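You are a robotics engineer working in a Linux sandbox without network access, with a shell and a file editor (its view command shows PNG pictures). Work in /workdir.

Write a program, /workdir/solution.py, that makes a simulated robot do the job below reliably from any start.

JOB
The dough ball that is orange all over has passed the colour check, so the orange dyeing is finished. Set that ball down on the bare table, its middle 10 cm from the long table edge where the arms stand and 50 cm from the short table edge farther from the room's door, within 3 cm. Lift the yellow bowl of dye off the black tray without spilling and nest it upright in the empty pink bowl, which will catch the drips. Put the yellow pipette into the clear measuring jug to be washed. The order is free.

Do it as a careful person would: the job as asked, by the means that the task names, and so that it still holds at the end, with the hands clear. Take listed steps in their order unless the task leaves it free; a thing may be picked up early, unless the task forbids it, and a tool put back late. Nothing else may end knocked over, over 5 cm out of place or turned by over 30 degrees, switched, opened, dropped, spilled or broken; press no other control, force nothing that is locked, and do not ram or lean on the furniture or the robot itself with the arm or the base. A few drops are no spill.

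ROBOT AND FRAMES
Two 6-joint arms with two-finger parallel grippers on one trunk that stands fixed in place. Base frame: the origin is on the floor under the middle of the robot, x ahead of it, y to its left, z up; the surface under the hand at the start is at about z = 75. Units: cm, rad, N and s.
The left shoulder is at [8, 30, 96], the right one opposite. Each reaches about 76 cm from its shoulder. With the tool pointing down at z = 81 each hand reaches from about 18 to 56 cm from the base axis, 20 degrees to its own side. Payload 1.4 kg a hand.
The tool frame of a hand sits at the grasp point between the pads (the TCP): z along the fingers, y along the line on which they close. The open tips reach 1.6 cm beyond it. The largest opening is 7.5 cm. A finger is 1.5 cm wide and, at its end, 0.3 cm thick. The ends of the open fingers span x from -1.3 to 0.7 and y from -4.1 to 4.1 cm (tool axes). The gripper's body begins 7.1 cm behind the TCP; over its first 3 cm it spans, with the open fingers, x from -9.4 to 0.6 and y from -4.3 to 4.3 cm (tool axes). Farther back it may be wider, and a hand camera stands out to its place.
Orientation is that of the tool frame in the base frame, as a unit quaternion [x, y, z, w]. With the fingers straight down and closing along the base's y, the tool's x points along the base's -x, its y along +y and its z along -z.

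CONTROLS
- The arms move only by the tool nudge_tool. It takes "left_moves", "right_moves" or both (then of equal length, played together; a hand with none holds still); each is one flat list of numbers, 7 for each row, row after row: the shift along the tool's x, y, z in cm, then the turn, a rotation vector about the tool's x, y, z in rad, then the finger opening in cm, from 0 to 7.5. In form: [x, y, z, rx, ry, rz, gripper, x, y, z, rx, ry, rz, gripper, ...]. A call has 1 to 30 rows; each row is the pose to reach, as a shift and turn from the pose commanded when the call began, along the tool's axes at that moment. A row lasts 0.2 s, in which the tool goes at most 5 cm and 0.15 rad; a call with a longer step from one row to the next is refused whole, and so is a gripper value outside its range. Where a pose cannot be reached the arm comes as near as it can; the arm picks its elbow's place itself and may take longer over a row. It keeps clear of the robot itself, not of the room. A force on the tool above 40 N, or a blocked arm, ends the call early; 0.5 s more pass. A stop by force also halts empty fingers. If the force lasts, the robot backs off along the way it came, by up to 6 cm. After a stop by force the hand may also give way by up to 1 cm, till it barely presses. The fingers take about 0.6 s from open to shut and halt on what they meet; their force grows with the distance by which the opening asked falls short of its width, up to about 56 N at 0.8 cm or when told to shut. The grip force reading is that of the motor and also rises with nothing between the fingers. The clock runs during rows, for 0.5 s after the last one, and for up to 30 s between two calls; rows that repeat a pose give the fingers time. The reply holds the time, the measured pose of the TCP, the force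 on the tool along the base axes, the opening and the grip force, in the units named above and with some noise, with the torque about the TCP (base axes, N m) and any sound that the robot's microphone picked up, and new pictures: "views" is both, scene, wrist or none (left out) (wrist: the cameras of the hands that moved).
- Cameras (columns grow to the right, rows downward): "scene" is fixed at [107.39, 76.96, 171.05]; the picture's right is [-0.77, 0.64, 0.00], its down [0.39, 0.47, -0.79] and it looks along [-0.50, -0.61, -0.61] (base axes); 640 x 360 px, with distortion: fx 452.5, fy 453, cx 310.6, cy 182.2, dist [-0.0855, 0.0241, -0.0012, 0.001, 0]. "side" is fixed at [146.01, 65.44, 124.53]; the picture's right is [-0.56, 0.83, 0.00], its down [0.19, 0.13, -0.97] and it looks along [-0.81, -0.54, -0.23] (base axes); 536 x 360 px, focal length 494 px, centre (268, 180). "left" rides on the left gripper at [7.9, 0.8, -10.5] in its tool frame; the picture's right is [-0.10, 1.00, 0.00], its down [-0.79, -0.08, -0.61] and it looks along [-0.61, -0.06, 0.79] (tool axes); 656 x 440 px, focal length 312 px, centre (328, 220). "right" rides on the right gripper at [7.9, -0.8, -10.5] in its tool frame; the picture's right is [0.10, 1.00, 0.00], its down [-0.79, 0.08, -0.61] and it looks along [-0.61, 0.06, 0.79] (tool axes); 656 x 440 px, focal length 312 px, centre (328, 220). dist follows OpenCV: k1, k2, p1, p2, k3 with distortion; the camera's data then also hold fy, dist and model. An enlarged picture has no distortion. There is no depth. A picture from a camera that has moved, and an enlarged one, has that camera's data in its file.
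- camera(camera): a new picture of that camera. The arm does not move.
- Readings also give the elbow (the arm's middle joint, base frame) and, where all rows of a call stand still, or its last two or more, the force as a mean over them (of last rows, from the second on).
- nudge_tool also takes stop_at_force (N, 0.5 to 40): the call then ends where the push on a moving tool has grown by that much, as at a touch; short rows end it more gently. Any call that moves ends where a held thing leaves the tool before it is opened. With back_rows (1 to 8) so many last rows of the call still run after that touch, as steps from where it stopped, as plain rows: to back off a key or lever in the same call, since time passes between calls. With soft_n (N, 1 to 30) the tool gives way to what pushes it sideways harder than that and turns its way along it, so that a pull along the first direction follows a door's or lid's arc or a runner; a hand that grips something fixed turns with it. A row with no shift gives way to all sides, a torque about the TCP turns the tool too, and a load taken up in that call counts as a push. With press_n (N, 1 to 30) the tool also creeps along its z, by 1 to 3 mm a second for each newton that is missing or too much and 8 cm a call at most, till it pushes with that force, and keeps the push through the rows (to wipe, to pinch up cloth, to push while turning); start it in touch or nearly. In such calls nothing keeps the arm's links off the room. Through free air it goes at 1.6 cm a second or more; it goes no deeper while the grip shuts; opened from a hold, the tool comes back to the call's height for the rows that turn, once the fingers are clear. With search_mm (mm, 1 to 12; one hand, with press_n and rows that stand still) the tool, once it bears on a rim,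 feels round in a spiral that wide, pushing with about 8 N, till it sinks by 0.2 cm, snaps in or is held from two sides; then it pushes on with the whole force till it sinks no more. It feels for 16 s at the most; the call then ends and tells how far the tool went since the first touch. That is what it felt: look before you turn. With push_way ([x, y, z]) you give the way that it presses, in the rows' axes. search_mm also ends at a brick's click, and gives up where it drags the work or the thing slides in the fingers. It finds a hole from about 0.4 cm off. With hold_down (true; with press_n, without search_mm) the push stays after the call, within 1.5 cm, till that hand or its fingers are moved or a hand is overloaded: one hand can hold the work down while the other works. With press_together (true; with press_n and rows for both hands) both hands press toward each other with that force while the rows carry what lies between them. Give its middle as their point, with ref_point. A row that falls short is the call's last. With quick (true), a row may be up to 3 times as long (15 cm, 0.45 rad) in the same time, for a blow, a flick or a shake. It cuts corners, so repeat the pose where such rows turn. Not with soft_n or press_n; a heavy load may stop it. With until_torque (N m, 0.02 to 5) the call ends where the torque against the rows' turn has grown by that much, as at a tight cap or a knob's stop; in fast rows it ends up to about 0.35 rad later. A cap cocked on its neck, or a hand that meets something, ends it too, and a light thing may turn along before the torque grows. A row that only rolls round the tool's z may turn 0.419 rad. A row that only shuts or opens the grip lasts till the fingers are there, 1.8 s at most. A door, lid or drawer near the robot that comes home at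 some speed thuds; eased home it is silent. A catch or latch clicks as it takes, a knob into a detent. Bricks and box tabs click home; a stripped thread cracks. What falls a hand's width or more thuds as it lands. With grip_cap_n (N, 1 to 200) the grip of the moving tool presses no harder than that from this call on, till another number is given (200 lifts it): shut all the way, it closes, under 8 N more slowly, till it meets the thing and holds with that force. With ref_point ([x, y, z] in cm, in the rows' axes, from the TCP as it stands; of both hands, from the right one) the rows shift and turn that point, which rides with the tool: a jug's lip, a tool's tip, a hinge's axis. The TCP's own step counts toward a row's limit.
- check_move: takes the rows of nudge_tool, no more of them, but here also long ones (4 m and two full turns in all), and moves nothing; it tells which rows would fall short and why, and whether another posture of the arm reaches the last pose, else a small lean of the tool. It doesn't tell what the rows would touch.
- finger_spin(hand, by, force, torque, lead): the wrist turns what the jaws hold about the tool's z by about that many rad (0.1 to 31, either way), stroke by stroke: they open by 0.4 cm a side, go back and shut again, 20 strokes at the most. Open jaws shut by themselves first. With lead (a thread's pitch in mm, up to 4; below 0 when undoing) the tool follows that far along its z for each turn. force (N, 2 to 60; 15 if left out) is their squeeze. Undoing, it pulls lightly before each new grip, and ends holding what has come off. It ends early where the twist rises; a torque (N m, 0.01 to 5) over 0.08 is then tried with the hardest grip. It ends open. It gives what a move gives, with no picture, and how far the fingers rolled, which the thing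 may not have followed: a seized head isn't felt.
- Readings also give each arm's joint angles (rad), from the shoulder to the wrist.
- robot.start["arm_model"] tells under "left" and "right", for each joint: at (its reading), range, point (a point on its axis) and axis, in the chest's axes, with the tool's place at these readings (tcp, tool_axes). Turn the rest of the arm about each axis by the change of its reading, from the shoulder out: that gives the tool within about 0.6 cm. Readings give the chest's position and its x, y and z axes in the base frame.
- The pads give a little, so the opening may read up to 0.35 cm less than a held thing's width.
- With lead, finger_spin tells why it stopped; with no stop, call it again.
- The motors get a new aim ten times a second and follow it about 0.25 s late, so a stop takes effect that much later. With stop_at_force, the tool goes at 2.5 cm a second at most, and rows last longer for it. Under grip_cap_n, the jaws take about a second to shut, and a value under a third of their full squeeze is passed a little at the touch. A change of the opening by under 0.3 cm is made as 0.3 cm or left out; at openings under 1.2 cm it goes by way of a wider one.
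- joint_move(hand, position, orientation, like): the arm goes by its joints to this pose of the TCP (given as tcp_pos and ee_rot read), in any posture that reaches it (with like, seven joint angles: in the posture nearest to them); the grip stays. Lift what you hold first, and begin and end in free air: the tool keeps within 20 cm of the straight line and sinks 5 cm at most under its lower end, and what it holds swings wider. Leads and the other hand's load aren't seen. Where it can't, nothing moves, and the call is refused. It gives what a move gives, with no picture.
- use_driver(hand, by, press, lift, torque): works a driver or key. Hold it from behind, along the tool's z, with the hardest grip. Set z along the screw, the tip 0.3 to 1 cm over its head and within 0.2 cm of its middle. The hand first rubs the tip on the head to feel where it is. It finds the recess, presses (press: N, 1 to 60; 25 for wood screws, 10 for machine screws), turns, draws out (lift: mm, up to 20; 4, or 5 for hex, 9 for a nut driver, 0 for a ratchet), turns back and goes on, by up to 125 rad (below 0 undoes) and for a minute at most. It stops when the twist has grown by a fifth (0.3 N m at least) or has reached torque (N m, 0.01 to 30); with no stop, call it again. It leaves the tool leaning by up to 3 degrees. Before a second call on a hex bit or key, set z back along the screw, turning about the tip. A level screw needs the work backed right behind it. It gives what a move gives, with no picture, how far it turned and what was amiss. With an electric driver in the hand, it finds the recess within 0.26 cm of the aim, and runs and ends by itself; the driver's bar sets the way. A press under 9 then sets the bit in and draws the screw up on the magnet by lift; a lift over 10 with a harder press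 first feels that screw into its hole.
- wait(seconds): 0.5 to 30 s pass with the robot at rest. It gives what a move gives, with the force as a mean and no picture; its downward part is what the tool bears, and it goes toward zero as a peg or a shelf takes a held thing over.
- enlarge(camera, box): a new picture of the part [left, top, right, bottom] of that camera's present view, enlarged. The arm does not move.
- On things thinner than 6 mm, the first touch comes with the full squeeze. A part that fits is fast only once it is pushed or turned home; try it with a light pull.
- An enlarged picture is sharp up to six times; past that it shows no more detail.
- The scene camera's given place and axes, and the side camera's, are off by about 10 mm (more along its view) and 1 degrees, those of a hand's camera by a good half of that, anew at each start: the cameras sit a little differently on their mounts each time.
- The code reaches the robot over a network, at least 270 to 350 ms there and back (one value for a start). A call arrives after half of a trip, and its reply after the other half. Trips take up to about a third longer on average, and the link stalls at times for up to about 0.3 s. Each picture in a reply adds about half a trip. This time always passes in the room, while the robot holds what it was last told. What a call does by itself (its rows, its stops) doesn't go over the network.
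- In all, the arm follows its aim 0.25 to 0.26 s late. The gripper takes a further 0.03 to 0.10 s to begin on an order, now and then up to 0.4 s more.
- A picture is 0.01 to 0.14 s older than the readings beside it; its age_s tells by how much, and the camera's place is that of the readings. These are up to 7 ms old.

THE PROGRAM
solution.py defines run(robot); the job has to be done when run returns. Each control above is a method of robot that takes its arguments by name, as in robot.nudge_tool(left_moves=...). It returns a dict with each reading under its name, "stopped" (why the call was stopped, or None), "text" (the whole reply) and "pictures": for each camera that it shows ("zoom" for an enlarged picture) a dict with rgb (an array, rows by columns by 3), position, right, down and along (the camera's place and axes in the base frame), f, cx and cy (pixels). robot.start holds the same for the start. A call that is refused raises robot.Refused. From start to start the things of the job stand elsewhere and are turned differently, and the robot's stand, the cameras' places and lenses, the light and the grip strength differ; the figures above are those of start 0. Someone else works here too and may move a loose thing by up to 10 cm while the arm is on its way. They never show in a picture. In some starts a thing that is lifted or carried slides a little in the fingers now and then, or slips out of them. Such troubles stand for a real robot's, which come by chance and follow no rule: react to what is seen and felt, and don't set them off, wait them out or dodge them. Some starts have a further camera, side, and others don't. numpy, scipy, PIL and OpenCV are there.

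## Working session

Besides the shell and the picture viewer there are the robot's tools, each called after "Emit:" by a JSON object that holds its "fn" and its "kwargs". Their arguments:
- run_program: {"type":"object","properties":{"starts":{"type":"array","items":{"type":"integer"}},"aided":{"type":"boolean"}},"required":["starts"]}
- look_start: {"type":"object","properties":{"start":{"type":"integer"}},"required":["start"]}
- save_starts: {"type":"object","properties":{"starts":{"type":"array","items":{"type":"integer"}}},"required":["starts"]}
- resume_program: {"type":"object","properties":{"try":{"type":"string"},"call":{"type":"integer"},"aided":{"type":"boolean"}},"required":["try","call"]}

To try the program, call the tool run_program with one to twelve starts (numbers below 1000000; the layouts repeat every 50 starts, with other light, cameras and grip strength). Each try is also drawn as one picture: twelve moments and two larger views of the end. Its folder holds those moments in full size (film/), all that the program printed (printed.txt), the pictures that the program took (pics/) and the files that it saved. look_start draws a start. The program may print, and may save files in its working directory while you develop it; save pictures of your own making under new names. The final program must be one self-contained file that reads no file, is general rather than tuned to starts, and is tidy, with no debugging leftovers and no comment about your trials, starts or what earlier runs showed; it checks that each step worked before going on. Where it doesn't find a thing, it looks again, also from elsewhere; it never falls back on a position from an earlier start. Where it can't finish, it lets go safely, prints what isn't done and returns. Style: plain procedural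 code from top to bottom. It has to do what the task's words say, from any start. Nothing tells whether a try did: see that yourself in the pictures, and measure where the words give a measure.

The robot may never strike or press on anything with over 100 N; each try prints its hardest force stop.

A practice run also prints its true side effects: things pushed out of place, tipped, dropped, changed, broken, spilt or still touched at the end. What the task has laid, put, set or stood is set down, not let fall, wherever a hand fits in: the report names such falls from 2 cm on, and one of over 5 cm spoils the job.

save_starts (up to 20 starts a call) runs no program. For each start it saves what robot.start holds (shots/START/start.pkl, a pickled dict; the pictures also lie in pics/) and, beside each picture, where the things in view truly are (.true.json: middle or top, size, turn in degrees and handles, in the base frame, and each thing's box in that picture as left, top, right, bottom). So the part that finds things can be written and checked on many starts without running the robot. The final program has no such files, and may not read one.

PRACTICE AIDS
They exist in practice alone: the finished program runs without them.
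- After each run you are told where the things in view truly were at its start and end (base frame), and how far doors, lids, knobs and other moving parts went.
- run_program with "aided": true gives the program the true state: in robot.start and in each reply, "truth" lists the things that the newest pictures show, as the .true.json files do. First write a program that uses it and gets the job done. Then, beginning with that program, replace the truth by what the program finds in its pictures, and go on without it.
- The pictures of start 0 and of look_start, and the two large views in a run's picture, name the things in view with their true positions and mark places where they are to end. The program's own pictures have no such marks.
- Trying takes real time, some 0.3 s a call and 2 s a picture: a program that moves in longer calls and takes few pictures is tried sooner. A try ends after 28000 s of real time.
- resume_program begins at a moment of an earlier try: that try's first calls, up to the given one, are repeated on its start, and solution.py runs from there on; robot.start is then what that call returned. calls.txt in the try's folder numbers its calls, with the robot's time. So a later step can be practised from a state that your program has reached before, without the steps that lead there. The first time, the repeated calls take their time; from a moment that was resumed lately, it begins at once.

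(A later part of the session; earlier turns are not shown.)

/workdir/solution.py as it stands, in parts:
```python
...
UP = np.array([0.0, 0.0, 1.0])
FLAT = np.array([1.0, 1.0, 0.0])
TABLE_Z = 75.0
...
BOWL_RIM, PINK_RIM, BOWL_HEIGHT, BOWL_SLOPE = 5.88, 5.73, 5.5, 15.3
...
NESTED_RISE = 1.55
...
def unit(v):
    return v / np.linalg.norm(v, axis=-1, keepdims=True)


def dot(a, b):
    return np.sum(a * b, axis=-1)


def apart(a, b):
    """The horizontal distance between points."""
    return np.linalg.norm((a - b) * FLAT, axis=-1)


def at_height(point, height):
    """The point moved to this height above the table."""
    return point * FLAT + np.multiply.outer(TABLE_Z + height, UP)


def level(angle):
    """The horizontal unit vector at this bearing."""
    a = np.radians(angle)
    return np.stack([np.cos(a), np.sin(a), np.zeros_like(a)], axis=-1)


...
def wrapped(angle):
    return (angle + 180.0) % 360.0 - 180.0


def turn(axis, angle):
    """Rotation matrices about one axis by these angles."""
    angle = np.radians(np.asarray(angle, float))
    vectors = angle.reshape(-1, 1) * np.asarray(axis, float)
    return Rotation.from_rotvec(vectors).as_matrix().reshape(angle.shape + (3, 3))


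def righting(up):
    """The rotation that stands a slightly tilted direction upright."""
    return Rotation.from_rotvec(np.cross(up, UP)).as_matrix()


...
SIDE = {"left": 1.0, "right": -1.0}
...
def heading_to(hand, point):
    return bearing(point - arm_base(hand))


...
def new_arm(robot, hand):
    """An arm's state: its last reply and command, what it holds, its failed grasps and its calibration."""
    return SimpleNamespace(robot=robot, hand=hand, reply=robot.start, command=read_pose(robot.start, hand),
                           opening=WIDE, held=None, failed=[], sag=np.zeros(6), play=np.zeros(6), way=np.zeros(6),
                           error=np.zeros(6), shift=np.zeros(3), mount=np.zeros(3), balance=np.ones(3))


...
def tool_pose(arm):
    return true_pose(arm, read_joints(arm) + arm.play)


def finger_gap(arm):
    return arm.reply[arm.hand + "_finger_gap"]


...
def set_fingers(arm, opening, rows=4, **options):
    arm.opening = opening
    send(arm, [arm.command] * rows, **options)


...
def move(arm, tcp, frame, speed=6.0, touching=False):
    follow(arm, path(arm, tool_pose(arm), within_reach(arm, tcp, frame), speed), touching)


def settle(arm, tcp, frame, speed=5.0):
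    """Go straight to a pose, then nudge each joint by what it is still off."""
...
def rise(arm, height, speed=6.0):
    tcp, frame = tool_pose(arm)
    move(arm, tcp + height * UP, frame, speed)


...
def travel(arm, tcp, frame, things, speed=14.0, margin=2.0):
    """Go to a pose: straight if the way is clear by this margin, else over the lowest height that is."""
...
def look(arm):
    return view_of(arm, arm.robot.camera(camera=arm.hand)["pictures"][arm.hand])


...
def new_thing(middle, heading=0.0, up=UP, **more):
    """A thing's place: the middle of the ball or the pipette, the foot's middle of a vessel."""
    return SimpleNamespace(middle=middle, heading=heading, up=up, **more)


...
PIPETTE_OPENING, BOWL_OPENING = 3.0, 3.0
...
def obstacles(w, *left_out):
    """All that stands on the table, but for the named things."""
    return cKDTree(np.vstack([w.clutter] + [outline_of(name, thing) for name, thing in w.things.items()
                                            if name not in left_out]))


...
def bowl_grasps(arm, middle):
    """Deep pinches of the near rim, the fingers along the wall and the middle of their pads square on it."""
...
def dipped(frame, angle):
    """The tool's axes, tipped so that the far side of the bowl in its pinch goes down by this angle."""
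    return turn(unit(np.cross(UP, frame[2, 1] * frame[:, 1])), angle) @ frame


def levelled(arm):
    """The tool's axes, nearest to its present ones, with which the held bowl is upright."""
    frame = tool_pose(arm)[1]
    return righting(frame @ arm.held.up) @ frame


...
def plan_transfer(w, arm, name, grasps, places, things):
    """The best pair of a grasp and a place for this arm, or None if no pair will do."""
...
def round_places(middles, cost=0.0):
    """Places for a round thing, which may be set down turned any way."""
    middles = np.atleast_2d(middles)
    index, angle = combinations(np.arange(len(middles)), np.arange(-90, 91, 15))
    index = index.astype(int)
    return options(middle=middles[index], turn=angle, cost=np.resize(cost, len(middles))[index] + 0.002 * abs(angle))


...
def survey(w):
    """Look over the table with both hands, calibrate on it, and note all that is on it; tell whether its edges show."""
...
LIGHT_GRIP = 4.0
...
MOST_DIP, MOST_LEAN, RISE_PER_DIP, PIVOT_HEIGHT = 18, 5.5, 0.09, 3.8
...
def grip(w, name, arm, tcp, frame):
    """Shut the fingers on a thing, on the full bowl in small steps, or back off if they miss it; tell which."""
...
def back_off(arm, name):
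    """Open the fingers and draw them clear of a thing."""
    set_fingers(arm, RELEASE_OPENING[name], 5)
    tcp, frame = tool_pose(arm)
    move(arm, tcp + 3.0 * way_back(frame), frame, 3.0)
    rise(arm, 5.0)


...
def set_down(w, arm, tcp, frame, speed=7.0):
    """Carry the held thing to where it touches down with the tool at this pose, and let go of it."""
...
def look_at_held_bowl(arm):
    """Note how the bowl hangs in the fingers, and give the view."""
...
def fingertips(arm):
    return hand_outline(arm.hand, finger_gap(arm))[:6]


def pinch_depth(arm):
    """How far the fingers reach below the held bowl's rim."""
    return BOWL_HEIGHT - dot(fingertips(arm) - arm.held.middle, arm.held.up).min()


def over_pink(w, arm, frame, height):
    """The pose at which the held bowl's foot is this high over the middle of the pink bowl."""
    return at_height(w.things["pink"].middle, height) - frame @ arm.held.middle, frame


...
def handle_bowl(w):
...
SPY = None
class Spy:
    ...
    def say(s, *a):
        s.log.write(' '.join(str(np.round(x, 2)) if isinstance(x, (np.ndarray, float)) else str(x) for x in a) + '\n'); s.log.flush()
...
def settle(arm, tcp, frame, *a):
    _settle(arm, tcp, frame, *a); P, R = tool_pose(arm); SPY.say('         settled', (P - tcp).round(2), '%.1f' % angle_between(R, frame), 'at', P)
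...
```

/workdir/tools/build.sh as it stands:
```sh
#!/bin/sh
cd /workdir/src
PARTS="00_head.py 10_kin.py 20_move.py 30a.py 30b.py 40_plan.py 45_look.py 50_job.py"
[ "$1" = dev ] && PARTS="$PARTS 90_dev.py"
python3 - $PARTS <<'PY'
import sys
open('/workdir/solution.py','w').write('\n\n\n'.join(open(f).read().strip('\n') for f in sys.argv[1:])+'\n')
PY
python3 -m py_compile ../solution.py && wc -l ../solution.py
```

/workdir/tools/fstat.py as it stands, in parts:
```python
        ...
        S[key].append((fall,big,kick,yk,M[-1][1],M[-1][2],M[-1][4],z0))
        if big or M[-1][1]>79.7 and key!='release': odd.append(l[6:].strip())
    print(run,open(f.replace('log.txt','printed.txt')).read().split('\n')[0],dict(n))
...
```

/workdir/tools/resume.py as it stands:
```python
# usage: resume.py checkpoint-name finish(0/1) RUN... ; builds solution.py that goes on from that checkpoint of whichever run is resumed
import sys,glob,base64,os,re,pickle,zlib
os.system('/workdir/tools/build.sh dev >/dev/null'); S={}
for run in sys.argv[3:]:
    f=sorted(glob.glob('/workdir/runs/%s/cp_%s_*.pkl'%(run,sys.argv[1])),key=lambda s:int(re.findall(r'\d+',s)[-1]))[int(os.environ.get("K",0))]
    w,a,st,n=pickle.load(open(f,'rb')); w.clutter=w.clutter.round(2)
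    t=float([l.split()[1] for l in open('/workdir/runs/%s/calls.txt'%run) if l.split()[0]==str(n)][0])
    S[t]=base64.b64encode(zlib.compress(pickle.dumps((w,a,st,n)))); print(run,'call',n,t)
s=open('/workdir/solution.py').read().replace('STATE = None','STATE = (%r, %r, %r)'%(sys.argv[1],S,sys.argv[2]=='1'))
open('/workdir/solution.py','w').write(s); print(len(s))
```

```bash
cd /workdir; python3 tools/fstat.py 064
```

```text
064_start400 variant b+0.4 {'straighten': 19, 'stopped': 3, 'stuck': 2, 'release': 27, 'fin': 1}
      release 105 z80.2 t13 open: z79.3 t0 out-1.7 sh1.8 yaw-5 pt0 | back: z79.3 t0 out-1.7 sh1.8 yaw-5 pt0
      straighten b+0.4 468 z80.7 t16 down: z80.7 t16 out+0.0 sh0.0 yaw+0 pt0 | shut: z79.8 t5 out-0.0 sh0.1 yaw+0 pt0 | low: z79.8 t5 out-0.0 sh0.1 yaw+0 pt0 | end: z79.8 t5 out-0.0 sh0.1 yaw+0 pt0
      straighten b+0.4 711 z80.6 t13 down: z80.6 t13 out+0.0 sh0.0 yaw+0 pt0 | shut: z79.3 t0 out-0.3 sh0.3 yaw-28 pt0 | low: z79.3 t0 out-0.3 sh0.3 yaw-28 pt0 | end: z79.3 t0 out-0.3 sh0.3 yaw-28 pt0
064_start403 variant b+0.8 {'release': 5, 'straighten': 5, 'stopped': 1}
      release 158 z80.4 t13 open: z81.0 t4 out+0.5 sh0.5 yaw+3 pt0 | back: z81.5 t32 out+1.4 sh2.9 yaw+17 pt0
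      straighten b+0.8 170 z81.5 t32 down: z81.5 t32 out+0.0 sh0.0 yaw+0 pt0
      straighten b+0.8 200 z81.0 t22 down: z81.0 t22 out+0.0 sh0.0 yaw+0 pt0 | shut: z81.0 t22 out+2.4 sh2.6 yaw-2 pt0 | low: z81.0 t22 out+2.4 sh2.6 yaw-2 pt0 | end: z81.0 t22 out+2.4 sh2.6 yaw-2 pt0
      straighten b+0.8 214 z81.0 t22 down: z81.0 t22 out+0.0 sh0.0 yaw+0 pt0
064_start406 variant press {'release': 29, 'straighten': 25, 'stopped': 1, 'fin': 1}
      straighten press 561 z80.5 t12 end: z79.3 t0 out+1.1 sh1.2 yaw-3 pt0
064_start409 variant b+0.4 {'straighten': 25, 'release': 30, 'fin': 1}
      straighten b+0.4 404 z80.7 t16 down: z80.7 t16 out+0.0 sh0.0 yaw+0 pt0 | shut: z79.3 t0 out-1.4 sh2.3 yaw+4 pt0 | low: z79.3 t0 out-1.4 sh2.3 yaw+4 pt0 | end: z79.3 t0 out-1.4 sh2.3 yaw+4 pt0
      straighten b+0.4 430 z80.4 t12 down: z80.4 t12 out+0.0 sh0.0 yaw+0 pt0 | shut: z79.3 t0 out-1.3 sh1.3 yaw+2 pt0 | low: z79.3 t0 out-1.3 sh1.3 yaw+2 pt0 | end: z79.3 t0 out-1.3 sh1.3 yaw+2 pt0
064_start412 variant b+0.8 {'stopped': 4, 'release': 26, 'straighten': 16, 'stuck': 2, 'fin': 1}
      release 241 z80.6 t14 open: z79.5 t0 out-4.8 sh4.8 yaw+2 pt0 | back: z79.5 t0 out-4.8 sh4.8 yaw+2 pt0
      straighten b+0.8 406 z80.5 t13 down: z80.5 t13 out+0.0 sh0.0 yaw+0 pt0 | shut: z79.3 t0 out+3.8 sh3.8 yaw-6 pt0 | low: z79.3 t0 out+3.8 sh3.8 yaw-6 pt0 | end: z79.3 t0 out+3.8 sh3.8 yaw-6 pt0
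      release 464 z80.1 t12 open: z79.3 t0 out-1.6 sh3.8 yaw+30 pt0 | back: z79.3 t0 out-1.6 sh3.8 yaw+30 pt0
      straighten b+0.8 524 z80.6 t15 down: z80.6 t15 out+0.0 sh0.0 yaw+0 pt0 | shut: z79.8 t5 out+0.2 sh0.2 yaw-3 pt0 | low: z79.8 t5 out+0.2 sh0.2 yaw-3 pt0 | end: z79.8 t5 out+0.2 sh0.2 yaw-3 pt0
064_start415 variant press {'straighten': 9, 'release': 9, 'stopped': 2, 'fin': 1}
      straighten press 251 z80.6 t15 end: z77.7 t0 out-2.6 sh2.7 yaw+1 pt0
064_start418 variant b+0.4 {'straighten': 6, 'stopped': 1, 'release': 5, 'abort': 1, 'fin': 1}
064_start421 variant b+0.8 {'straighten': 6, 'release': 6, 'abort': 1, 'fin': 1}
064_start427 variant press {'straighten': 6, 'release': 7, 'stopped': 1, 'abort': 1, 'fin': 1}
064_start430 variant b+0.4 {'straighten': 23, 'release': 20, 'stuck': 1, 'abort': 1, 'fin': 1}
      straighten b+0.4 528 z80.5 t12 down: z80.5 t12 out+0.0 sh0.0 yaw+0 pt0 | shut: z80.0 t6 out+3.5 sh4.4 yaw+7 pt6 | low: z80.0 t6 out+3.5 sh4.4 yaw+7 pt6 | end: z81.1 t24 out+3.1 sh4.5 yaw+3 pt0
      straighten b+0.4 556 z81.1 t24 down: z81.1 t24 out+0.0 sh0.0 yaw+0 pt0 | shut: z81.0 t22 out+0.4 sh0.5 yaw-6 pt0 | low: z79.8 t2 out+0.4 sh0.5 yaw-6 pt0 | end: z81.1 t23 out+0.1 sh0.6 yaw+7 pt0
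      straighten b+0.4 577 z81.1 t23 down: z81.1 t23 out+0.0 sh0.0 yaw+0 pt0 | shut: z81.0 t21 out+0.5 sh0.5 yaw+1 pt0 | low: z79.8 t1 out+0.5 sh0.6 yaw+1 pt0 | end: z82.0 t58 out+0.0 sh0.5 yaw+4 pt0
      straighten b+0.4 603 z82.0 t58 down: z82.0 t58 out-0.4 sh0.4 yaw+1 pt0 | shut: z82.0 t58 out-0.5 sh0.5 yaw+1 pt0 | low: z82.0 t58 out-0.5 sh0.5 yaw+1 pt0 | end: z82.0 t58 out-1.2 sh1.3 yaw+3 pt0
      straighten b+0.4 621 z82.0 t58 down: z81.7 t42 out-0.9 sh0.9 yaw-4 pt0 | shut: z81.7 t42 out-0.9 sh0.9 yaw-4 pt0 | low: z81.7 t42 out-0.9 sh0.9 yaw-4 pt0 | end: z81.6 t40 out-1.4 sh1.4 yaw-3 pt0
      release 689 z80.7 t16 open: z81.1 t23 out+0.4 sh2.4 yaw+55 pt0 | back: z81.1 t23 out+0.4 sh2.4 yaw+55 pt0
      straighten b+0.4 704 z81.1 t23 down: z81.1 t23 out+0.0 sh0.0 yaw+0 pt0 | shut: z81.6 t16 out+0.5 sh0.5 yaw+0 pt0 | low: z80.6 t6 out+1.0 sh1.1 yaw+8 pt0 | end: z77.7 t0 out+2.2 sh24.6 yaw+82 pt0
064_start433 variant b+0.8 {'straighten': 20, 'release': 30, 'stuck': 4, 'fin': 1}
      straighten b+0.8 658 z80.6 t16 down: z80.6 t16 out+0.0 sh0.0 yaw+0 pt0 | shut: z79.3 t0 out+0.2 sh1.1 yaw-2 pt0 | low: z79.3 t0 out+0.2 sh1.1 yaw-2 pt0 | end: z79.3 t0 out+0.2 sh1.1 yaw-2 pt0
      release 725 z80.3 t15 open: z79.3 t0 out-1.1 sh1.2 yaw+0 pt0 | back: z79.3 t0 out-1.1 sh1.2 yaw+0 pt0
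      release 742 z80.0 t12 open: z79.3 t0 out-0.7 sh1.1 yaw+4 pt0 | back: z79.3 t0 out-0.7 sh1.1 yaw+4 pt0
064_start436 variant press {'release': 27, 'straighten': 17, 'stuck': 2, 'stopped': 3, 'fin': 1}
      release 253 z80.8 t17 open: z79.6 t0 out-1.1 sh1.5 yaw-2 pt0 | back: z79.6 t0 out-1.1 sh1.5 yaw-2 pt0
      release 461 z80.6 t14 open: z79.3 t0 out-2.6 sh2.8 yaw-18 pt0 | back: z79.3 t0 out-2.6 sh2.8 yaw-18 pt0
b+0.4 n 73 falls {'shut': 35, 'end': 1} big in falls 4 big otherwise 2 fall shifts [ 0.4  0.4  0.4  0.6  0.8  1.3  2.3 23.5] yaws [ 3.  4.  4.  5. 28. 74.] end z max 82.0 shift med 0.6 max 24.6
release n 221 falls {'open': 61} big in falls 7 big otherwise 2 fall shifts [0.6 1.1 1.2 1.5 1.8 2.8 3.8 4.8] yaws [ 4.  4.  5.  6. 18. 30.] end z max 81.5 shift med 0.0 max 4.8
b+0.8 n 47 falls {'shut': 28} big in falls 2 big otherwise 1 fall shifts [0.4 0.4 0.5 0.5 0.6 0.8 1.1 3.8] yaws [2. 3. 3. 3. 6. 6.] end z max 81.5 shift med 0.4 max 3.8
press n 57 falls {'end': 57} big in falls 2 big otherwise 0 fall shifts [0.5 0.5 0.6 0.8 0.9 0.9 1.2 2.7] yaws [3. 3. 4. 4. 4. 4.] end z max 79.6 shift med 0.1 max 2.7
```

```bash
cd /workdir && python3 - <<'E'
import re,glob,collections
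C=collections.defaultdict(lambda:[0,0])
for f in glob.glob('runs/064*/log.txt'):
    for l in open(f):
        m=re.match(r'TRIAL release \d+ z(\S+) t(\d+) open: z(\S+)',l)
        if m:
            z,t,z1=float(m[1]),int(m[2]),float(m[3]); ex=round(z-(79.3+0.09*t),1)
            for k in (('t',t),('ex',max(min(ex,0.3),-0.3))): C[k][0]+=1; C[k][1]+=z-z1>0.55
print(sorted(C.items()))
E
grep -n "let_bowl_in" -A2 runs/056_start274/log.txt | cut -c1-170; grep -n "TRIAL straighten press 251" -B22 runs/064_start415/log.txt | cut -c1-150 | grep -v "^.*miss"
cat > exps/cage.py <<'E'

def truth_pair():
    out = {}
    for t in SPY.last.get('truth', []):
        if t['name'] == 'plastic bowl' and t['centre'][1] < 55: out['Y' if t['size'][0] > 11.75 else 'P'] = (np.array(t['centre'], float), t['yaw'], t.get('tilt', 0))
    return out
_note = Spy.note
def note(s, r):
    s.last = r; _note(s, r)
Spy.note = note
def show(tag, arm):
    T = truth_pair(); SPY.say('TRIAL', tag, 'gap', finger_gap(arm), arm.reply[arm.hand + '_grasp_force'], 'tcp', tool_pose(arm)[0], 'Y', *T['Y'], 'P', *T['P'])
def let_bowl_in(w, arm, upright):
    for dip in range(MOST_DIP + 1):
        tcp, frame = over_pink(w, arm, dipped(upright, dip), NESTED_RISE + RISE_PER_DIP * dip)
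        tcp -= PIVOT_HEIGHT * (frame @ arm.held.up) * FLAT
        if (tcp + fingertips(arm) @ frame.T)[:, 2].min() > TABLE_Z + BOWL_HEIGHT + 0.3:
            break
    move(arm, tcp, frame, 2.0, touching=True)
    unloading = -0.6 * arm.sag
    frame = Rotation.from_rotvec(unloading[3:]).as_matrix() @ frame
    move(arm, tcp - 0.3 * UP + unloading[:3], frame, 1.5, touching=True)
    show('dipped', arm)
    held, slide = arm.held, pinch_depth(arm) - 1.1
    way = unit(held.up * [1, 0, 1])
    arm.held, arm.sag = None, np.zeros(6)
    LOOSEN(arm); show('loose', arm)
    tcp, frame = tool_pose(arm)
    for k in (1, 2, 3):
        move(arm, tcp + k / 3 * slide * frame @ way, frame, 1.5, touching=True); show('slid', arm)
    set_fingers(arm, 0.0, 5, grip_cap_n=LIGHT_GRIP); show('tight', arm)
    middle = held.middle - slide * way
    frame = righting(frame @ held.up) @ frame
    move(arm, at_height(w.things['pink'].middle, NESTED_RISE + 0.2) - frame @ middle, frame, 1.2, touching=True); show('low', arm)
    w.things["yellow"] = new_thing(at_height(w.things["pink"].middle, NESTED_RISE))
    back_off(arm, "yellow"); show('end', arm)
def LOOSEN(arm):
    set_fingers(arm, 0.0, 5, grip_cap_n=1.0)
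E
python3 tools/resume.py let_bowl_in 0 056_start274; cat exps/cage.py >> solution.py
```

```text
[(('ex', -0.3), [6, 6]), (('ex', -0.2), [1, 1]), (('ex', -0.1), [66, 20]), (('ex', -0.0), [104, 21]), (('ex', 0.1), [42, 11]), (('ex', 0.3), [2, 2]), (('t', 7), [1, 1]), (('t', 9), [1, 1]), (('t', 11), [5, 3]), (('t', 12), [15, 5]), (('t', 13), [45, 11]), (('t', 14), [39, 9]), (('t', 15), [49, 11]), (('t', 16), [44, 12]), (('t', 17), [20, 7]), (('t', 18), [2, 1])]
221:122 356.3 l handle_bowl>nest_bowl>let_bowl_in>move 30 [44.2 27.5 82.9] D27.2 t38 r-28 F [-2  0 -2] gap 0.42 49.7  
222-      TRUE yellow [46.4 23.2 81. ] 97.0 13
223:123 357.7 l handle_bowl>nest_bowl>let_bowl_in>move 3 [44.2 27.5 82.9] D27.2 t38 r-28 F [-2  1 -2] gap 0.42 49.9  
224-         miss [0.  0.1 0.3] 0.4 sag [ 1.1 -0.2  1.4]
225:124 361.0 l handle_bowl>nest_bowl>let_bowl_in>move 12 [44.  27.6 82.5] D27.1 t37 r-27 F [0 1 2] gap 0.42 50.3  
226-      TRUE yellow [46.2 23.3 80.6] 97.0 14
227-      TRUE pink [46.2 23.1 77.7] -10.0 
--
229:125 362.8 l handle_bowl>nest_bowl>let_bowl_in>set_fingers 4 [44.  27.6 82.4] D27.0 t38 r-27 F [-1  0  2] gap 0.48 7.5  
230:126 365.3 l handle_bowl>nest_bowl>let_bowl_in>back_off>set_fingers 5 [44.  27.6 82.4] D27.1 t37 r-27 F [ 0  1 -1] gap 2.97 0.1  
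231:127 368.5 l handle_bowl>nest_bowl>let_bowl_in>back_off>move 11 [43.1 27.3 85.3] D27.3 t37 r-28 F [ 0  1 -2] gap 2.97 0.1  
232:128 371.4 l handle_bowl>nest_bowl>let_bowl_in>back_off>rise>move 10 [43.  27.2 90.3] D29.8 t37 r-28 F [ 1  2 -2] gap 2.97 0.0  
233-129 376.3 l bowl_done>bowl_in_pink>face>travel 20 [32.1 25.2 96.2] D34.2 t12 r-2 F [ 1  0 -1] gap 7.5 0.2  
234-130 None camera left bowl_done>bowl_in_pink
463-242 689.6 l _run>cycle>rewedge>move 4 [43.3 31.9 85.2] D41.3 t3 r32 F [-3 -1 -2] gap 0.4 57.8  
465-243 692.6 l _run>cycle>rewedge>move 10 [43.  31.8 84.9] D41.2 t3 r32 F [-2  0  1] gap 0.4 58.1  
466-      TRUE yellow [46.1 35.4 80.6] 115.0 15
468-244 694.3 l _run>cycle>rewedge>set_fingers 4 [43.  31.8 84.9] D41.2 t3 r32 F [-1  0  1] gap 0.46 6.6  
469-245 696.2 l _run>cycle>rewedge>set_fingers 4 [43.  31.9 84.9] D41.3 t3 r32 F [-2  0  1] gap 2.96 0.1  
470-246 699.3 l _run>cycle>rewedge>move 11 [43.1 32.  88.9] D42.7 t3 r32 F [ 2 -1 -1] gap 2.96 0.0  
471-TRIAL release 246 z80.6 t15 open: z80.6 t15 out+0.0 sh0.0 yaw+0 pt0 | back: z80.6 t15 out+0.0 sh0.0 yaw+0 pt0
472-247 None camera left _run>cycle>rewedge>close_look
473-   NOTE_NESTED None
474-      lean [ 7.48 13.24] centre [46.07 35.5  80.43] pink [46.21 35.74 75.  ]
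475-   PLAN_STRAIGHTENING arm=left score=2.0
476-   PLAN_STRAIGHTENING None
477-248 706.9 l _run>cycle>straighten_bowl>press>straighten_bowl>travel 30 [43.6 30.9 90. ] D43.0 t3 r-55 F [6 0 0] gap 0.0 19.6  
478-249 710.2 l _run>cycle>straighten_bowl>press>straighten_bowl>settle>settle>move 11 [43.6 31.2 87.1] D42.0 t3 r-54 F [-2 -1  1] gap 0.0 19.1  
479-         settled [-0.01  0.05  0.  ] 0.3 at [43.62 31.22 87.19]
480-250 716.3 l _run>cycle>straighten_bowl>press>straighten_bowl>move 26 [43.2 30.3 83.5] D40.4 t3 r-55 F [0 0 2] gap 0.0 19.0  
481-      TRUE yellow [57.9 47.5 77.7] 87.0 
482-      TRUE pink [48.  37.7 77.7] 131.0 
484-251 719.6 l _run>cycle>straighten_bowl>press>straighten_bowl>rise>move 12 [43.3 30.4 90.6] D43.0 t3 r-55 F [-1 -1 -2] gap 0.0 18.8  
485:TRIAL straighten press 251 z80.6 t15 end: z77.7 t0 out-2.6 sh2.7 yaw+1 pt0
056_start274 call 121 349.4
175181
```

Emit:
{"fn": "resume_program", "kwargs": {"try": "056_start274", "call": 121, "aided": true}}

```text
start 274: the program ran to its end; ended at 395 s after 13 calls; force stops 0; side effects: spilled 12 ml or g; something was spilt; picture: runs/065_start274/film.png
truly, at the start (base frame, cm): all-orange dough ball middle [63.0, 15.0, 77.7], turned 90.0 degrees; craft table middle [102.0, 15.0, 37.5], turned 90.0 degrees; plastic bowl middle [66.0, 4.0, 78.0], turned 90.0 degrees; plastic bowl middle [45.9, 23.0, 77.7], turned -10.0 degrees; yellow pipette middle [43.1, -7.2, 75.5], turned 104.0 degrees; measuring jug middle [65.5, -25.0, 82.2], turned 0.0 degrees; scrap of dried leaf middle [50.8, 13.2, 75.2], turned 90.0 degrees; dark dried chickpea middle [51.3, 4.8, 75.3], turned 90.0 degrees; dark dried chickpea middle [59.4, -9.1, 75.4], turned 90.0 degrees; dark dried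 chickpea middle [50.1, 2.9, 75.4], turned 90.0 degrees; lid middle [47.5, 62.0, 86.1], turned 98.0 degrees; dye bottle middle [47.5, 62.0, 80.8], turned 98.0 degrees; steel mixing bowl middle [57.0, -59.0, 80.2], turned 90.0 degrees; orange-dotted dough ball middle [70.5, 17.0, 77.4], turned 90.0 degrees; split dough ball middle [77.1, 23.1, 77.4], turned 90.0 degrees; lid middle [48.7, 68.8, 86.1], turned 80.0 degrees
truly, at the end (base frame, cm): all-orange dough ball middle [50.9, -27.1, 77.4], turned 59.0 degrees; craft table middle [102.0, 15.0, 37.5], turned 90.0 degrees; plastic bowl middle [43.1, 26.9, 79.3], turned 101.0 degrees; plastic bowl middle [43.1, 26.9, 77.7], turned 1.0 degrees; yellow pipette middle [65.4, -24.8, 81.8], turned 179.0 degrees; measuring jug middle [65.5, -25.0, 82.2], turned 0.0 degrees; scrap of dried leaf middle [50.8, 13.2, 75.2], turned 90.0 degrees; dark dried chickpea middle [51.3, 4.8, 75.3], turned 90.0 degrees; dark dried chickpea middle [50.1, 2.9, 75.4], turned 90.0 degrees; orange-dotted dough ball middle [70.5, 17.0, 77.4], turned 90.0 degrees; lid middle [47.5, 62.0, 86.1], turned 98.0 degrees; dye bottle middle [47.5, 62.0, 80.8], turned 98.0 degrees; split dough ball middle [77.1, 23.1, 77.4], turned 90.0 degrees; steel mixing bowl middle [57.0, -59.0, 80.2], turned 90.0 degrees; orange-flecked dough ball middle [72.5, 8.2, 77.4], turned 90.0 degrees; blue-patched dough ball middle [77.2, 9.9, 77.5], turned 90.0 degrees
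truly, parts that move: kitchen scale tare button slides from 0 (shut) to 2 (open) mm: -0 at the start, -0 to -0 on the way, -0 at the end
```

```bash
cd /workdir; grep -h TRIAL runs/065_*/log.txt | cut -c7-220
```

```text
dipped gap 0.42 49.9 tcp [43.87 27.58 82.5 ] Y [46.2 23.2 80.6] 97.0 13 P [46.2 23.  77.7] -10.0 0
loose gap 0.48 5.1 tcp [43.87 27.59 82.5 ] Y [46.2 23.2 80.6] 97.0 13 P [46.2 23.  77.7] -9.0 0
slid gap 0.48 4.9 tcp [43.39 27.62 82.91] Y [45.5 23.3 80.7] 96.0 16 P [45.7 23.1 77.7] -8.0 0
slid gap 0.51 4.9 tcp [42.97 27.85 83.31] Y [45.  23.6 81. ] 96.0 16 P [45.1 23.2 77.7] -7.0 0
slid gap 0.51 5.0 tcp [42.88 27.78 84.01] Y [44.9 23.6 81.7] 96.0 16 P [44.7 23.5 77.7] -5.0 0
tight gap 0.51 5.4 tcp [42.89 27.78 84.03] Y [44.9 23.6 81.7] 96.0 16 P [44.7 23.5 77.7] -5.0 0
low gap 0.51 4.3 tcp [42.87 28.2  81.99] Y [45.3 23.7 80.6] 97.0 6 P [45.4 23.8 77.7] 4.0 0
end gap 3.0 0.1 tcp [42.26 27.95 90.17] Y [43.1 26.9 79.3] 101.0 0 P [43.1 26.9 77.7] 1.0 0
```

```bash
cd /workdir && python3 tools/resume.py let_bowl_in 0 056_start274; cat exps/cage.py >> solution.py; cat >> solution.py <<'E'
def LOOSEN(arm):
    set_fingers(arm, 0.0, 4, grip_cap_n=LIGHT_GRIP); show('light', arm)
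    set_fingers(arm, finger_gap(arm) + 0.25, 4)
E
```

```text
056_start274 call 121 349.4
175181
```

Emit:
{"fn": "resume_program", "kwargs": {"try": "056_start274", "call": 121, "aided": true}}

```text
start 274: the program ran to its end; ended at 395 s after 14 calls; force stops 0; side effects: none; picture: runs/066_start274/film.png
truly, at the start (base frame, cm): all-orange dough ball middle [63.0, 15.0, 77.7], turned 90.0 degrees; craft table middle [102.0, 15.0, 37.5], turned 90.0 degrees; plastic bowl middle [66.0, 4.0, 78.0], turned 90.0 degrees; plastic bowl middle [45.9, 23.0, 77.7], turned -10.0 degrees; yellow pipette middle [43.1, -7.2, 75.5], turned 104.0 degrees; measuring jug middle [65.5, -25.0, 82.2], turned 0.0 degrees; scrap of dried leaf middle [50.8, 13.2, 75.2], turned 90.0 degrees; dark dried chickpea middle [51.3, 4.8, 75.3], turned 90.0 degrees; dark dried chickpea middle [59.4, -9.1, 75.4], turned 90.0 degrees; dark dried chickpea middle [50.1, 2.9, 75.4], turned 90.0 degrees; lid middle [47.5, 62.0, 86.1], turned 98.0 degrees; dye bottle middle [47.5, 62.0, 80.8], turned 98.0 degrees; steel mixing bowl middle [57.0, -59.0, 80.2], turned 90.0 degrees; orange-dotted dough ball middle [70.5, 17.0, 77.4], turned 90.0 degrees; split dough ball middle [77.1, 23.1, 77.4], turned 90.0 degrees; lid middle [48.7, 68.8, 86.1], turned 80.0 degrees
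truly, at the end (base frame, cm): all-orange dough ball middle [50.9, -27.1, 77.4], turned 59.0 degrees; craft table middle [102.0, 15.0, 37.5], turned 90.0 degrees; plastic bowl middle [46.2, 23.1, 79.3], turned 100.0 degrees; plastic bowl middle [46.2, 23.1, 77.7], turned 0.0 degrees; yellow pipette middle [65.4, -24.8, 81.8], turned 179.0 degrees; measuring jug middle [65.5, -25.0, 82.2], turned 0.0 degrees; scrap of dried leaf middle [50.8, 13.2, 75.2], turned 90.0 degrees; orange-dotted dough ball middle [70.5, 17.0, 77.4], turned 90.0 degrees; lid middle [47.5, 62.0, 86.1], turned 98.0 degrees; dye bottle middle [47.5, 62.0, 80.8], turned 98.0 degrees; split dough ball middle [77.1, 23.1, 77.4], turned 90.0 degrees; steel mixing bowl middle [57.0, -59.0, 80.2], turned 90.0 degrees; orange-flecked dough ball middle [72.5, 8.2, 77.4], turned 90.0 degrees; lid middle [48.7, 68.8, 86.1], turned 80.0 degrees; blue-patched dough ball middle [77.2, 9.9, 77.5], turned 90.0 degrees; dye bottle middle [48.7, 68.8, 80.8], turned 80.0 degrees
```

```bash
cd /workdir; grep -h TRIAL runs/066_*/log.txt | cut -c7-220
```

```text
dipped gap 0.45 50.0 tcp [43.74 27.6  82.44] Y [45.8 23.2 80.5] 94.0 13 P [45.9 23.  77.7] -9.0 0
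light gap 0.51 8.1 tcp [43.75 27.6  82.46] Y [45.8 23.2 80.5] 94.0 13 P [45.9 23.  77.7] -9.0 0
loose gap 0.81 0.0 tcp [43.7  27.62 82.44] Y [45.8 23.2 80.5] 94.0 13 P [45.9 23.  77.7] -9.0 0
slid gap 0.81 0.1 tcp [43.71 27.63 83.25] Y [45.8 23.2 80.5] 94.0 13 P [45.9 23.  77.7] -9.0 0
slid gap 0.81 0.0 tcp [43.78 27.57 84.04] Y [45.8 23.2 80.5] 94.0 13 P [45.9 23.  77.7] -9.0 0
slid gap 0.81 0.0 tcp [43.72 27.68 84.83] Y [45.8 23.2 80.5] 94.0 13 P [45.9 23.  77.7] -9.0 0
tight gap 0.36 7.5 tcp [43.48 27.69 84.8 ] Y [46.  23.4 80.4] 99.0 14 P [46.  23.5 78.1] -1.0 6
low gap 0.36 8.0 tcp [43.33 28.24 82.48] Y [46.2 23.1 79.3] 100.0 0 P [46.2 23.1 77.7] 0.0 0
end gap 2.97 0.0 tcp [42.42 28.2  90.47] Y [46.2 23.1 79.3] 100.0 0 P [46.2 23.1 77.7] 0.0 0
```

```bash
cd /workdir && cat > exps/cage2.py <<'E'

import random
def truth_pair():
    out = {}
    for t in SPY.last.get('truth', []):
        if t['name'] == 'plastic bowl' and t['centre'][1] < 55: out['Y' if t['size'][0] > 11.75 else 'P'] = (np.array(t['centre'], float), t['yaw'], t.get('tilt', 0))
    return out
_note = Spy.note
def note(s, r):
    s.last = r; _note(s, r)
Spy.note = note
def mark(tag, arm):
    T, T0 = truth_pair(), SPY.T0; d = T['P'][0] - T0['P'][0]
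    SPY.row.append('%s: z%.1f t%d out%+.1f sh%.1f yaw%+.0f pt%d g%.2f' % (tag, T['Y'][0][2], T['Y'][2], d @ SPY.out, np.linalg.norm(d[:2]), wrapped(T['P'][1] - T0['P'][1]), T['P'][2], finger_gap(arm)))
def begin(arm):
    SPY.T0, SPY.row = truth_pair(), []; SPY.out = unit((tool_pose(arm)[0] - SPY.T0['P'][0]) * FLAT)
def end(kind, name):
    SPY.say('TRIAL', kind, name, SPY.n, 'z%.1f t%d' % (SPY.T0['Y'][0][2], SPY.T0['Y'][2]), ' | '.join(SPY.row))
def dip_pose(w, arm, upright, dip):
    tcp, frame = over_pink(w, arm, dipped(upright, dip), NESTED_RISE + RISE_PER_DIP * dip)
    return tcp - PIVOT_HEIGHT * (frame @ arm.held.up) * FLAT, frame
def dip_in(w, arm, upright):
    for dip in range(MOST_DIP + 1):
        tcp, frame = dip_pose(w, arm, upright, dip)
        if (tcp + fingertips(arm) @ frame.T)[:, 2].min() > TABLE_Z + BOWL_HEIGHT + 0.3:
            break
    move(arm, tcp, frame, 2.0, touching=True)
    unloading = -0.6 * arm.sag
    frame = Rotation.from_rotvec(unloading[3:]).as_matrix() @ frame
    move(arm, tcp - 0.3 * UP + unloading[:3], frame, 1.5, touching=True)
def slip(arm, depth, cage, cap):
    held = arm.held
    way = unit(held.up * [1, 0, 1]) - UP
    shift = way * (pinch_depth(arm) - depth) / dot(way, held.up)
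    arm.held, arm.sag = None, np.zeros(6)
    set_fingers(arm, 0.0, 4, grip_cap_n=LIGHT_GRIP)
    set_fingers(arm, finger_gap(arm) + cage, 3); mark('loose', arm)
    tcp, frame = tool_pose(arm)
    move(arm, tcp + frame @ shift, frame, 1.5, touching=True); mark('slid', arm)
    set_fingers(arm, 0.0, 5, grip_cap_n=cap); mark('tight', arm)
    if finger_gap(arm) < 0.15: return False
    held.middle = held.middle - (tool_pose(arm)[0] - tcp) @ frame; arm.held = held
    return True
class Again(Exception): pass
def let_bowl_in(w, arm, upright):
    home = w.things['pink'].middle + [1.0, 0, 0]; offset = w.things['pink'].middle - truth_pair()['P'][0]
    while SPY.left > 0:
        SPY.left -= 1
        dip_in(w, arm, upright)
        name = random.choice(list(VARIANTS)); begin(arm); depth = pinch_depth(arm)
        ok = slip(arm, 1.1, *VARIANTS[name])
        if ok:
            look(arm)
            frame = levelled(arm)
            move(arm, *over_pink(w, arm, frame, NESTED_RISE + 0.25), 1.2, touching=True); mark('low', arm)
        if ok and SPY.left % 3 == 0 or not ok:
            arm.held = None; set_fingers(arm, BOWL_OPENING, 4); mark('open', arm); ok = False
        end('straighten', name)
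        if not ok: break
        w.things['pink'].middle = truth_pair()['P'][0] + offset
        set_fingers(arm, 0.0, 3, grip_cap_n=30.0)
        unnest_held(w, arm, home); return
    w.things["yellow"] = new_thing(at_height(w.things["pink"].middle, NESTED_RISE))
    if arm.held: arm.held = None
    back_off(arm, "yellow")
def unnest_held(w, arm, home):
    upright = levelled(arm); tcp, frame = tool_pose(arm); outward = level(heading_to(arm.hand, tcp))
    arm.sag += np.concatenate([0.7 * outward + 1.2 * UP, np.radians(2.2) * np.cross(outward, UP)])
    move(arm, tcp + 6.5 * UP, upright, 4.0)
    spot = SPY.spot
    frame = turn(UP, random.uniform(-10, 10)) @ upright
    set_down(w, arm, spot - frame @ arm.held.middle, frame, 7.0)
def rim_grasps(arm, middle, depth):
    globals()["DEEP_PINCH"] = depth; g = bowl_grasps(arm, middle); globals()["DEEP_PINCH"] = 3.5
    return g
def unnest(w):
    arm = w.arms[0]
    plan = plan_transfer(w, arm, 'yellow', rim_grasps(arm, at_height(w.things["yellow"].middle, NESTED_RISE), 1.35), round_places(SPY.spot), obstacles(w, 'yellow', 'pink'))
    if not plan: return False
    arm.opening = BOWL_OPENING
    travel(arm, plan.tcp + 4 * UP, plan.frame, obstacles(w)); settle(arm, plan.tcp, plan.frame, 3.0)
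    if not grip(w, 'yellow', arm, plan.tcp, plan.frame): return False
    unnest_held(w, arm, None)
    return True
E
python3 - <<'E'
s=open('/workdir/exps/cage2.py').read()
s=s[:s.index('class Again')]+'''
def let_bowl_in(w, arm, upright):
    offset = w.things['pink'].middle - truth_pair()['P'][0]; home = w.things['pink'].middle + [0.7, 0, 0]; first = upright
    def renote(): w.things['pink'].middle = (truth_pair()['P'][0] + offset) * FLAT + TABLE_Z * UP
    def sane(): T = truth_pair(); return T['Y'][2] < 21 and T['P'][2] < 10 and apart(T['Y'][0], T['P'][0]) < 1.2 and apart(T['P'][0], home) < 4.5
    deep = pinch_depth(arm); H = arm.held
    def retake():
        # take the nested bowl again by its very rim, with the same tool axes
        bowl = at_height(w.things['pink'].middle, NESTED_RISE); way = unit(H.up * [1, 0, 1]) - UP
        H.middle = deep_middle - way * (deep - 1.2) / dot(way, H.up); frame = righting(first @ H.up) @ first
        set_fingers(arm, BOWL_OPENING, 3); rise(arm, 2.0)
        move(arm, bowl - frame @ H.middle + 3.0 * UP, frame, 5.0); settle(arm, bowl - frame @ H.middle, frame, 3.0)
        set_fingers(arm, 1.2, 2, grip_cap_n=LIGHT_GRIP); set_fingers(arm, 0.0, 6, grip_cap_n=LIGHT_GRIP)
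        if finger_gap(arm) > 0.15: arm.held = H
        return finger_gap(arm) > 0.15
    deep_middle = H.middle.copy()
    for k in range(TRIALS):
        dip_in(w, arm, upright)
        name = random.choice(list(VARIANTS)); begin(arm)
        ok = slip(arm, 1.1, *VARIANTS[name])
        if ok:
            move(arm, *over_pink(w, arm, levelled(arm), NESTED_RISE + 0.25), 1.2, touching=True); mark('low', arm)
        if not ok or k % 3 == 0 or k == TRIALS - 1:
            arm.held = None; set_fingers(arm, BOWL_OPENING, 3); mark('open', arm); ok = False
        end('straighten', name)
        if k == TRIALS - 1: break
        for attempt in range(4):
            if not sane(): break
            renote()
            if not ok and not retake(): continue
            set_fingers(arm, 0.0, 2, grip_cap_n=25.0)
            if apart(home, w.things['pink'].middle) > 1.0:
                tcp, frame = tool_pose(arm); move(arm, tcp + (home - w.things['pink'].middle) * FLAT, frame, 1.5, touching=True); renote()
            tcp, frame = dip_pose(w, arm, levelled(arm), 15.0)
            move(arm, tcp + 0.25 * UP, frame, 2.0, touching=True)
            begin(arm); ok = slip(arm, deep, 0.25, LIGHT_GRIP) if truth_pair()['Y'][0][2] > 80.2 else False
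            end('release', '')
            if ok and truth_pair()['Y'][0][2] > 80.1: break
            ok = False; arm.held = None
        if not ok or not sane(): SPY.say('TRIAL abort'); break
        set_fingers(arm, 0.0, 3, grip_cap_n=200.0)
        tcp, frame = tool_pose(arm); outward = level(heading_to(arm.hand, tcp))
        arm.sag += np.concatenate([0.7 * outward + 1.2 * UP, np.radians(2.2) * np.cross(outward, UP)])
        renote(); upright = turn(UP, random.uniform(-10, 10)) @ righting(first @ arm.held.up) @ first
        move(arm, *over_pink(w, arm, upright, BOWL_HEIGHT + 0.5), 4.0)
        look_at_held_bowl(arm); H = arm.held; deep, deep_middle = pinch_depth(arm), H.middle.copy(); renote(); upright = levelled(arm)
        move(arm, *over_pink(w, arm, upright, BOWL_HEIGHT - 1.2), 3.0, touching=True)
    SPY.say('TRIAL fin')
    arm.held = None
    w.things["yellow"] = new_thing(at_height(w.things["pink"].middle, NESTED_RISE))
    back_off(arm, "yellow")
def _run(robot):
    w = SimpleNamespace(robot=robot, arms=[new_arm(robot, hand) for hand in SIDE], things={}, table=None, clutter=None, ball_set_down=False, bowl_dropped=False)
    survey(w)
    try: handle_bowl(w)
    except (Stopped, KeyError) as e: print('stopped', e); SPY.say('TRIAL stopped')
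'''
open('/workdir/exps/cage2.py','w').write(s)
s=open('/workdir/tools/fstat.py').read()
s=s.replace("if big or M[-1][1]>79.7 and key!='release'","if big or fall and key!='release' and '-f' in sys.argv or M[-1][1]>79.7 and key!='release'").replace("o[:230]","re.sub(r' (out|g)[-+0-9.]+','',o)[:200]")
open('/workdir/tools/fstat.py','w').write(s)
E
cat > exps/c1.py <<'E'
TRIALS = 6
VARIANTS = {'c.25/4': (0.25, 4.0), 'c.25/15': (0.25, 15.0)}
E
cat > tools/cage.sh <<'E'
#!/bin/sh
/workdir/tools/build.sh dev >/dev/null; cat /workdir/exps/cage2.py /workdir/exps/$1.py >> /workdir/solution.py; python3 -m py_compile /workdir/solution.py
E
chmod +x tools/cage.sh; tools/cage.sh c1
```

```text
(no output)
```

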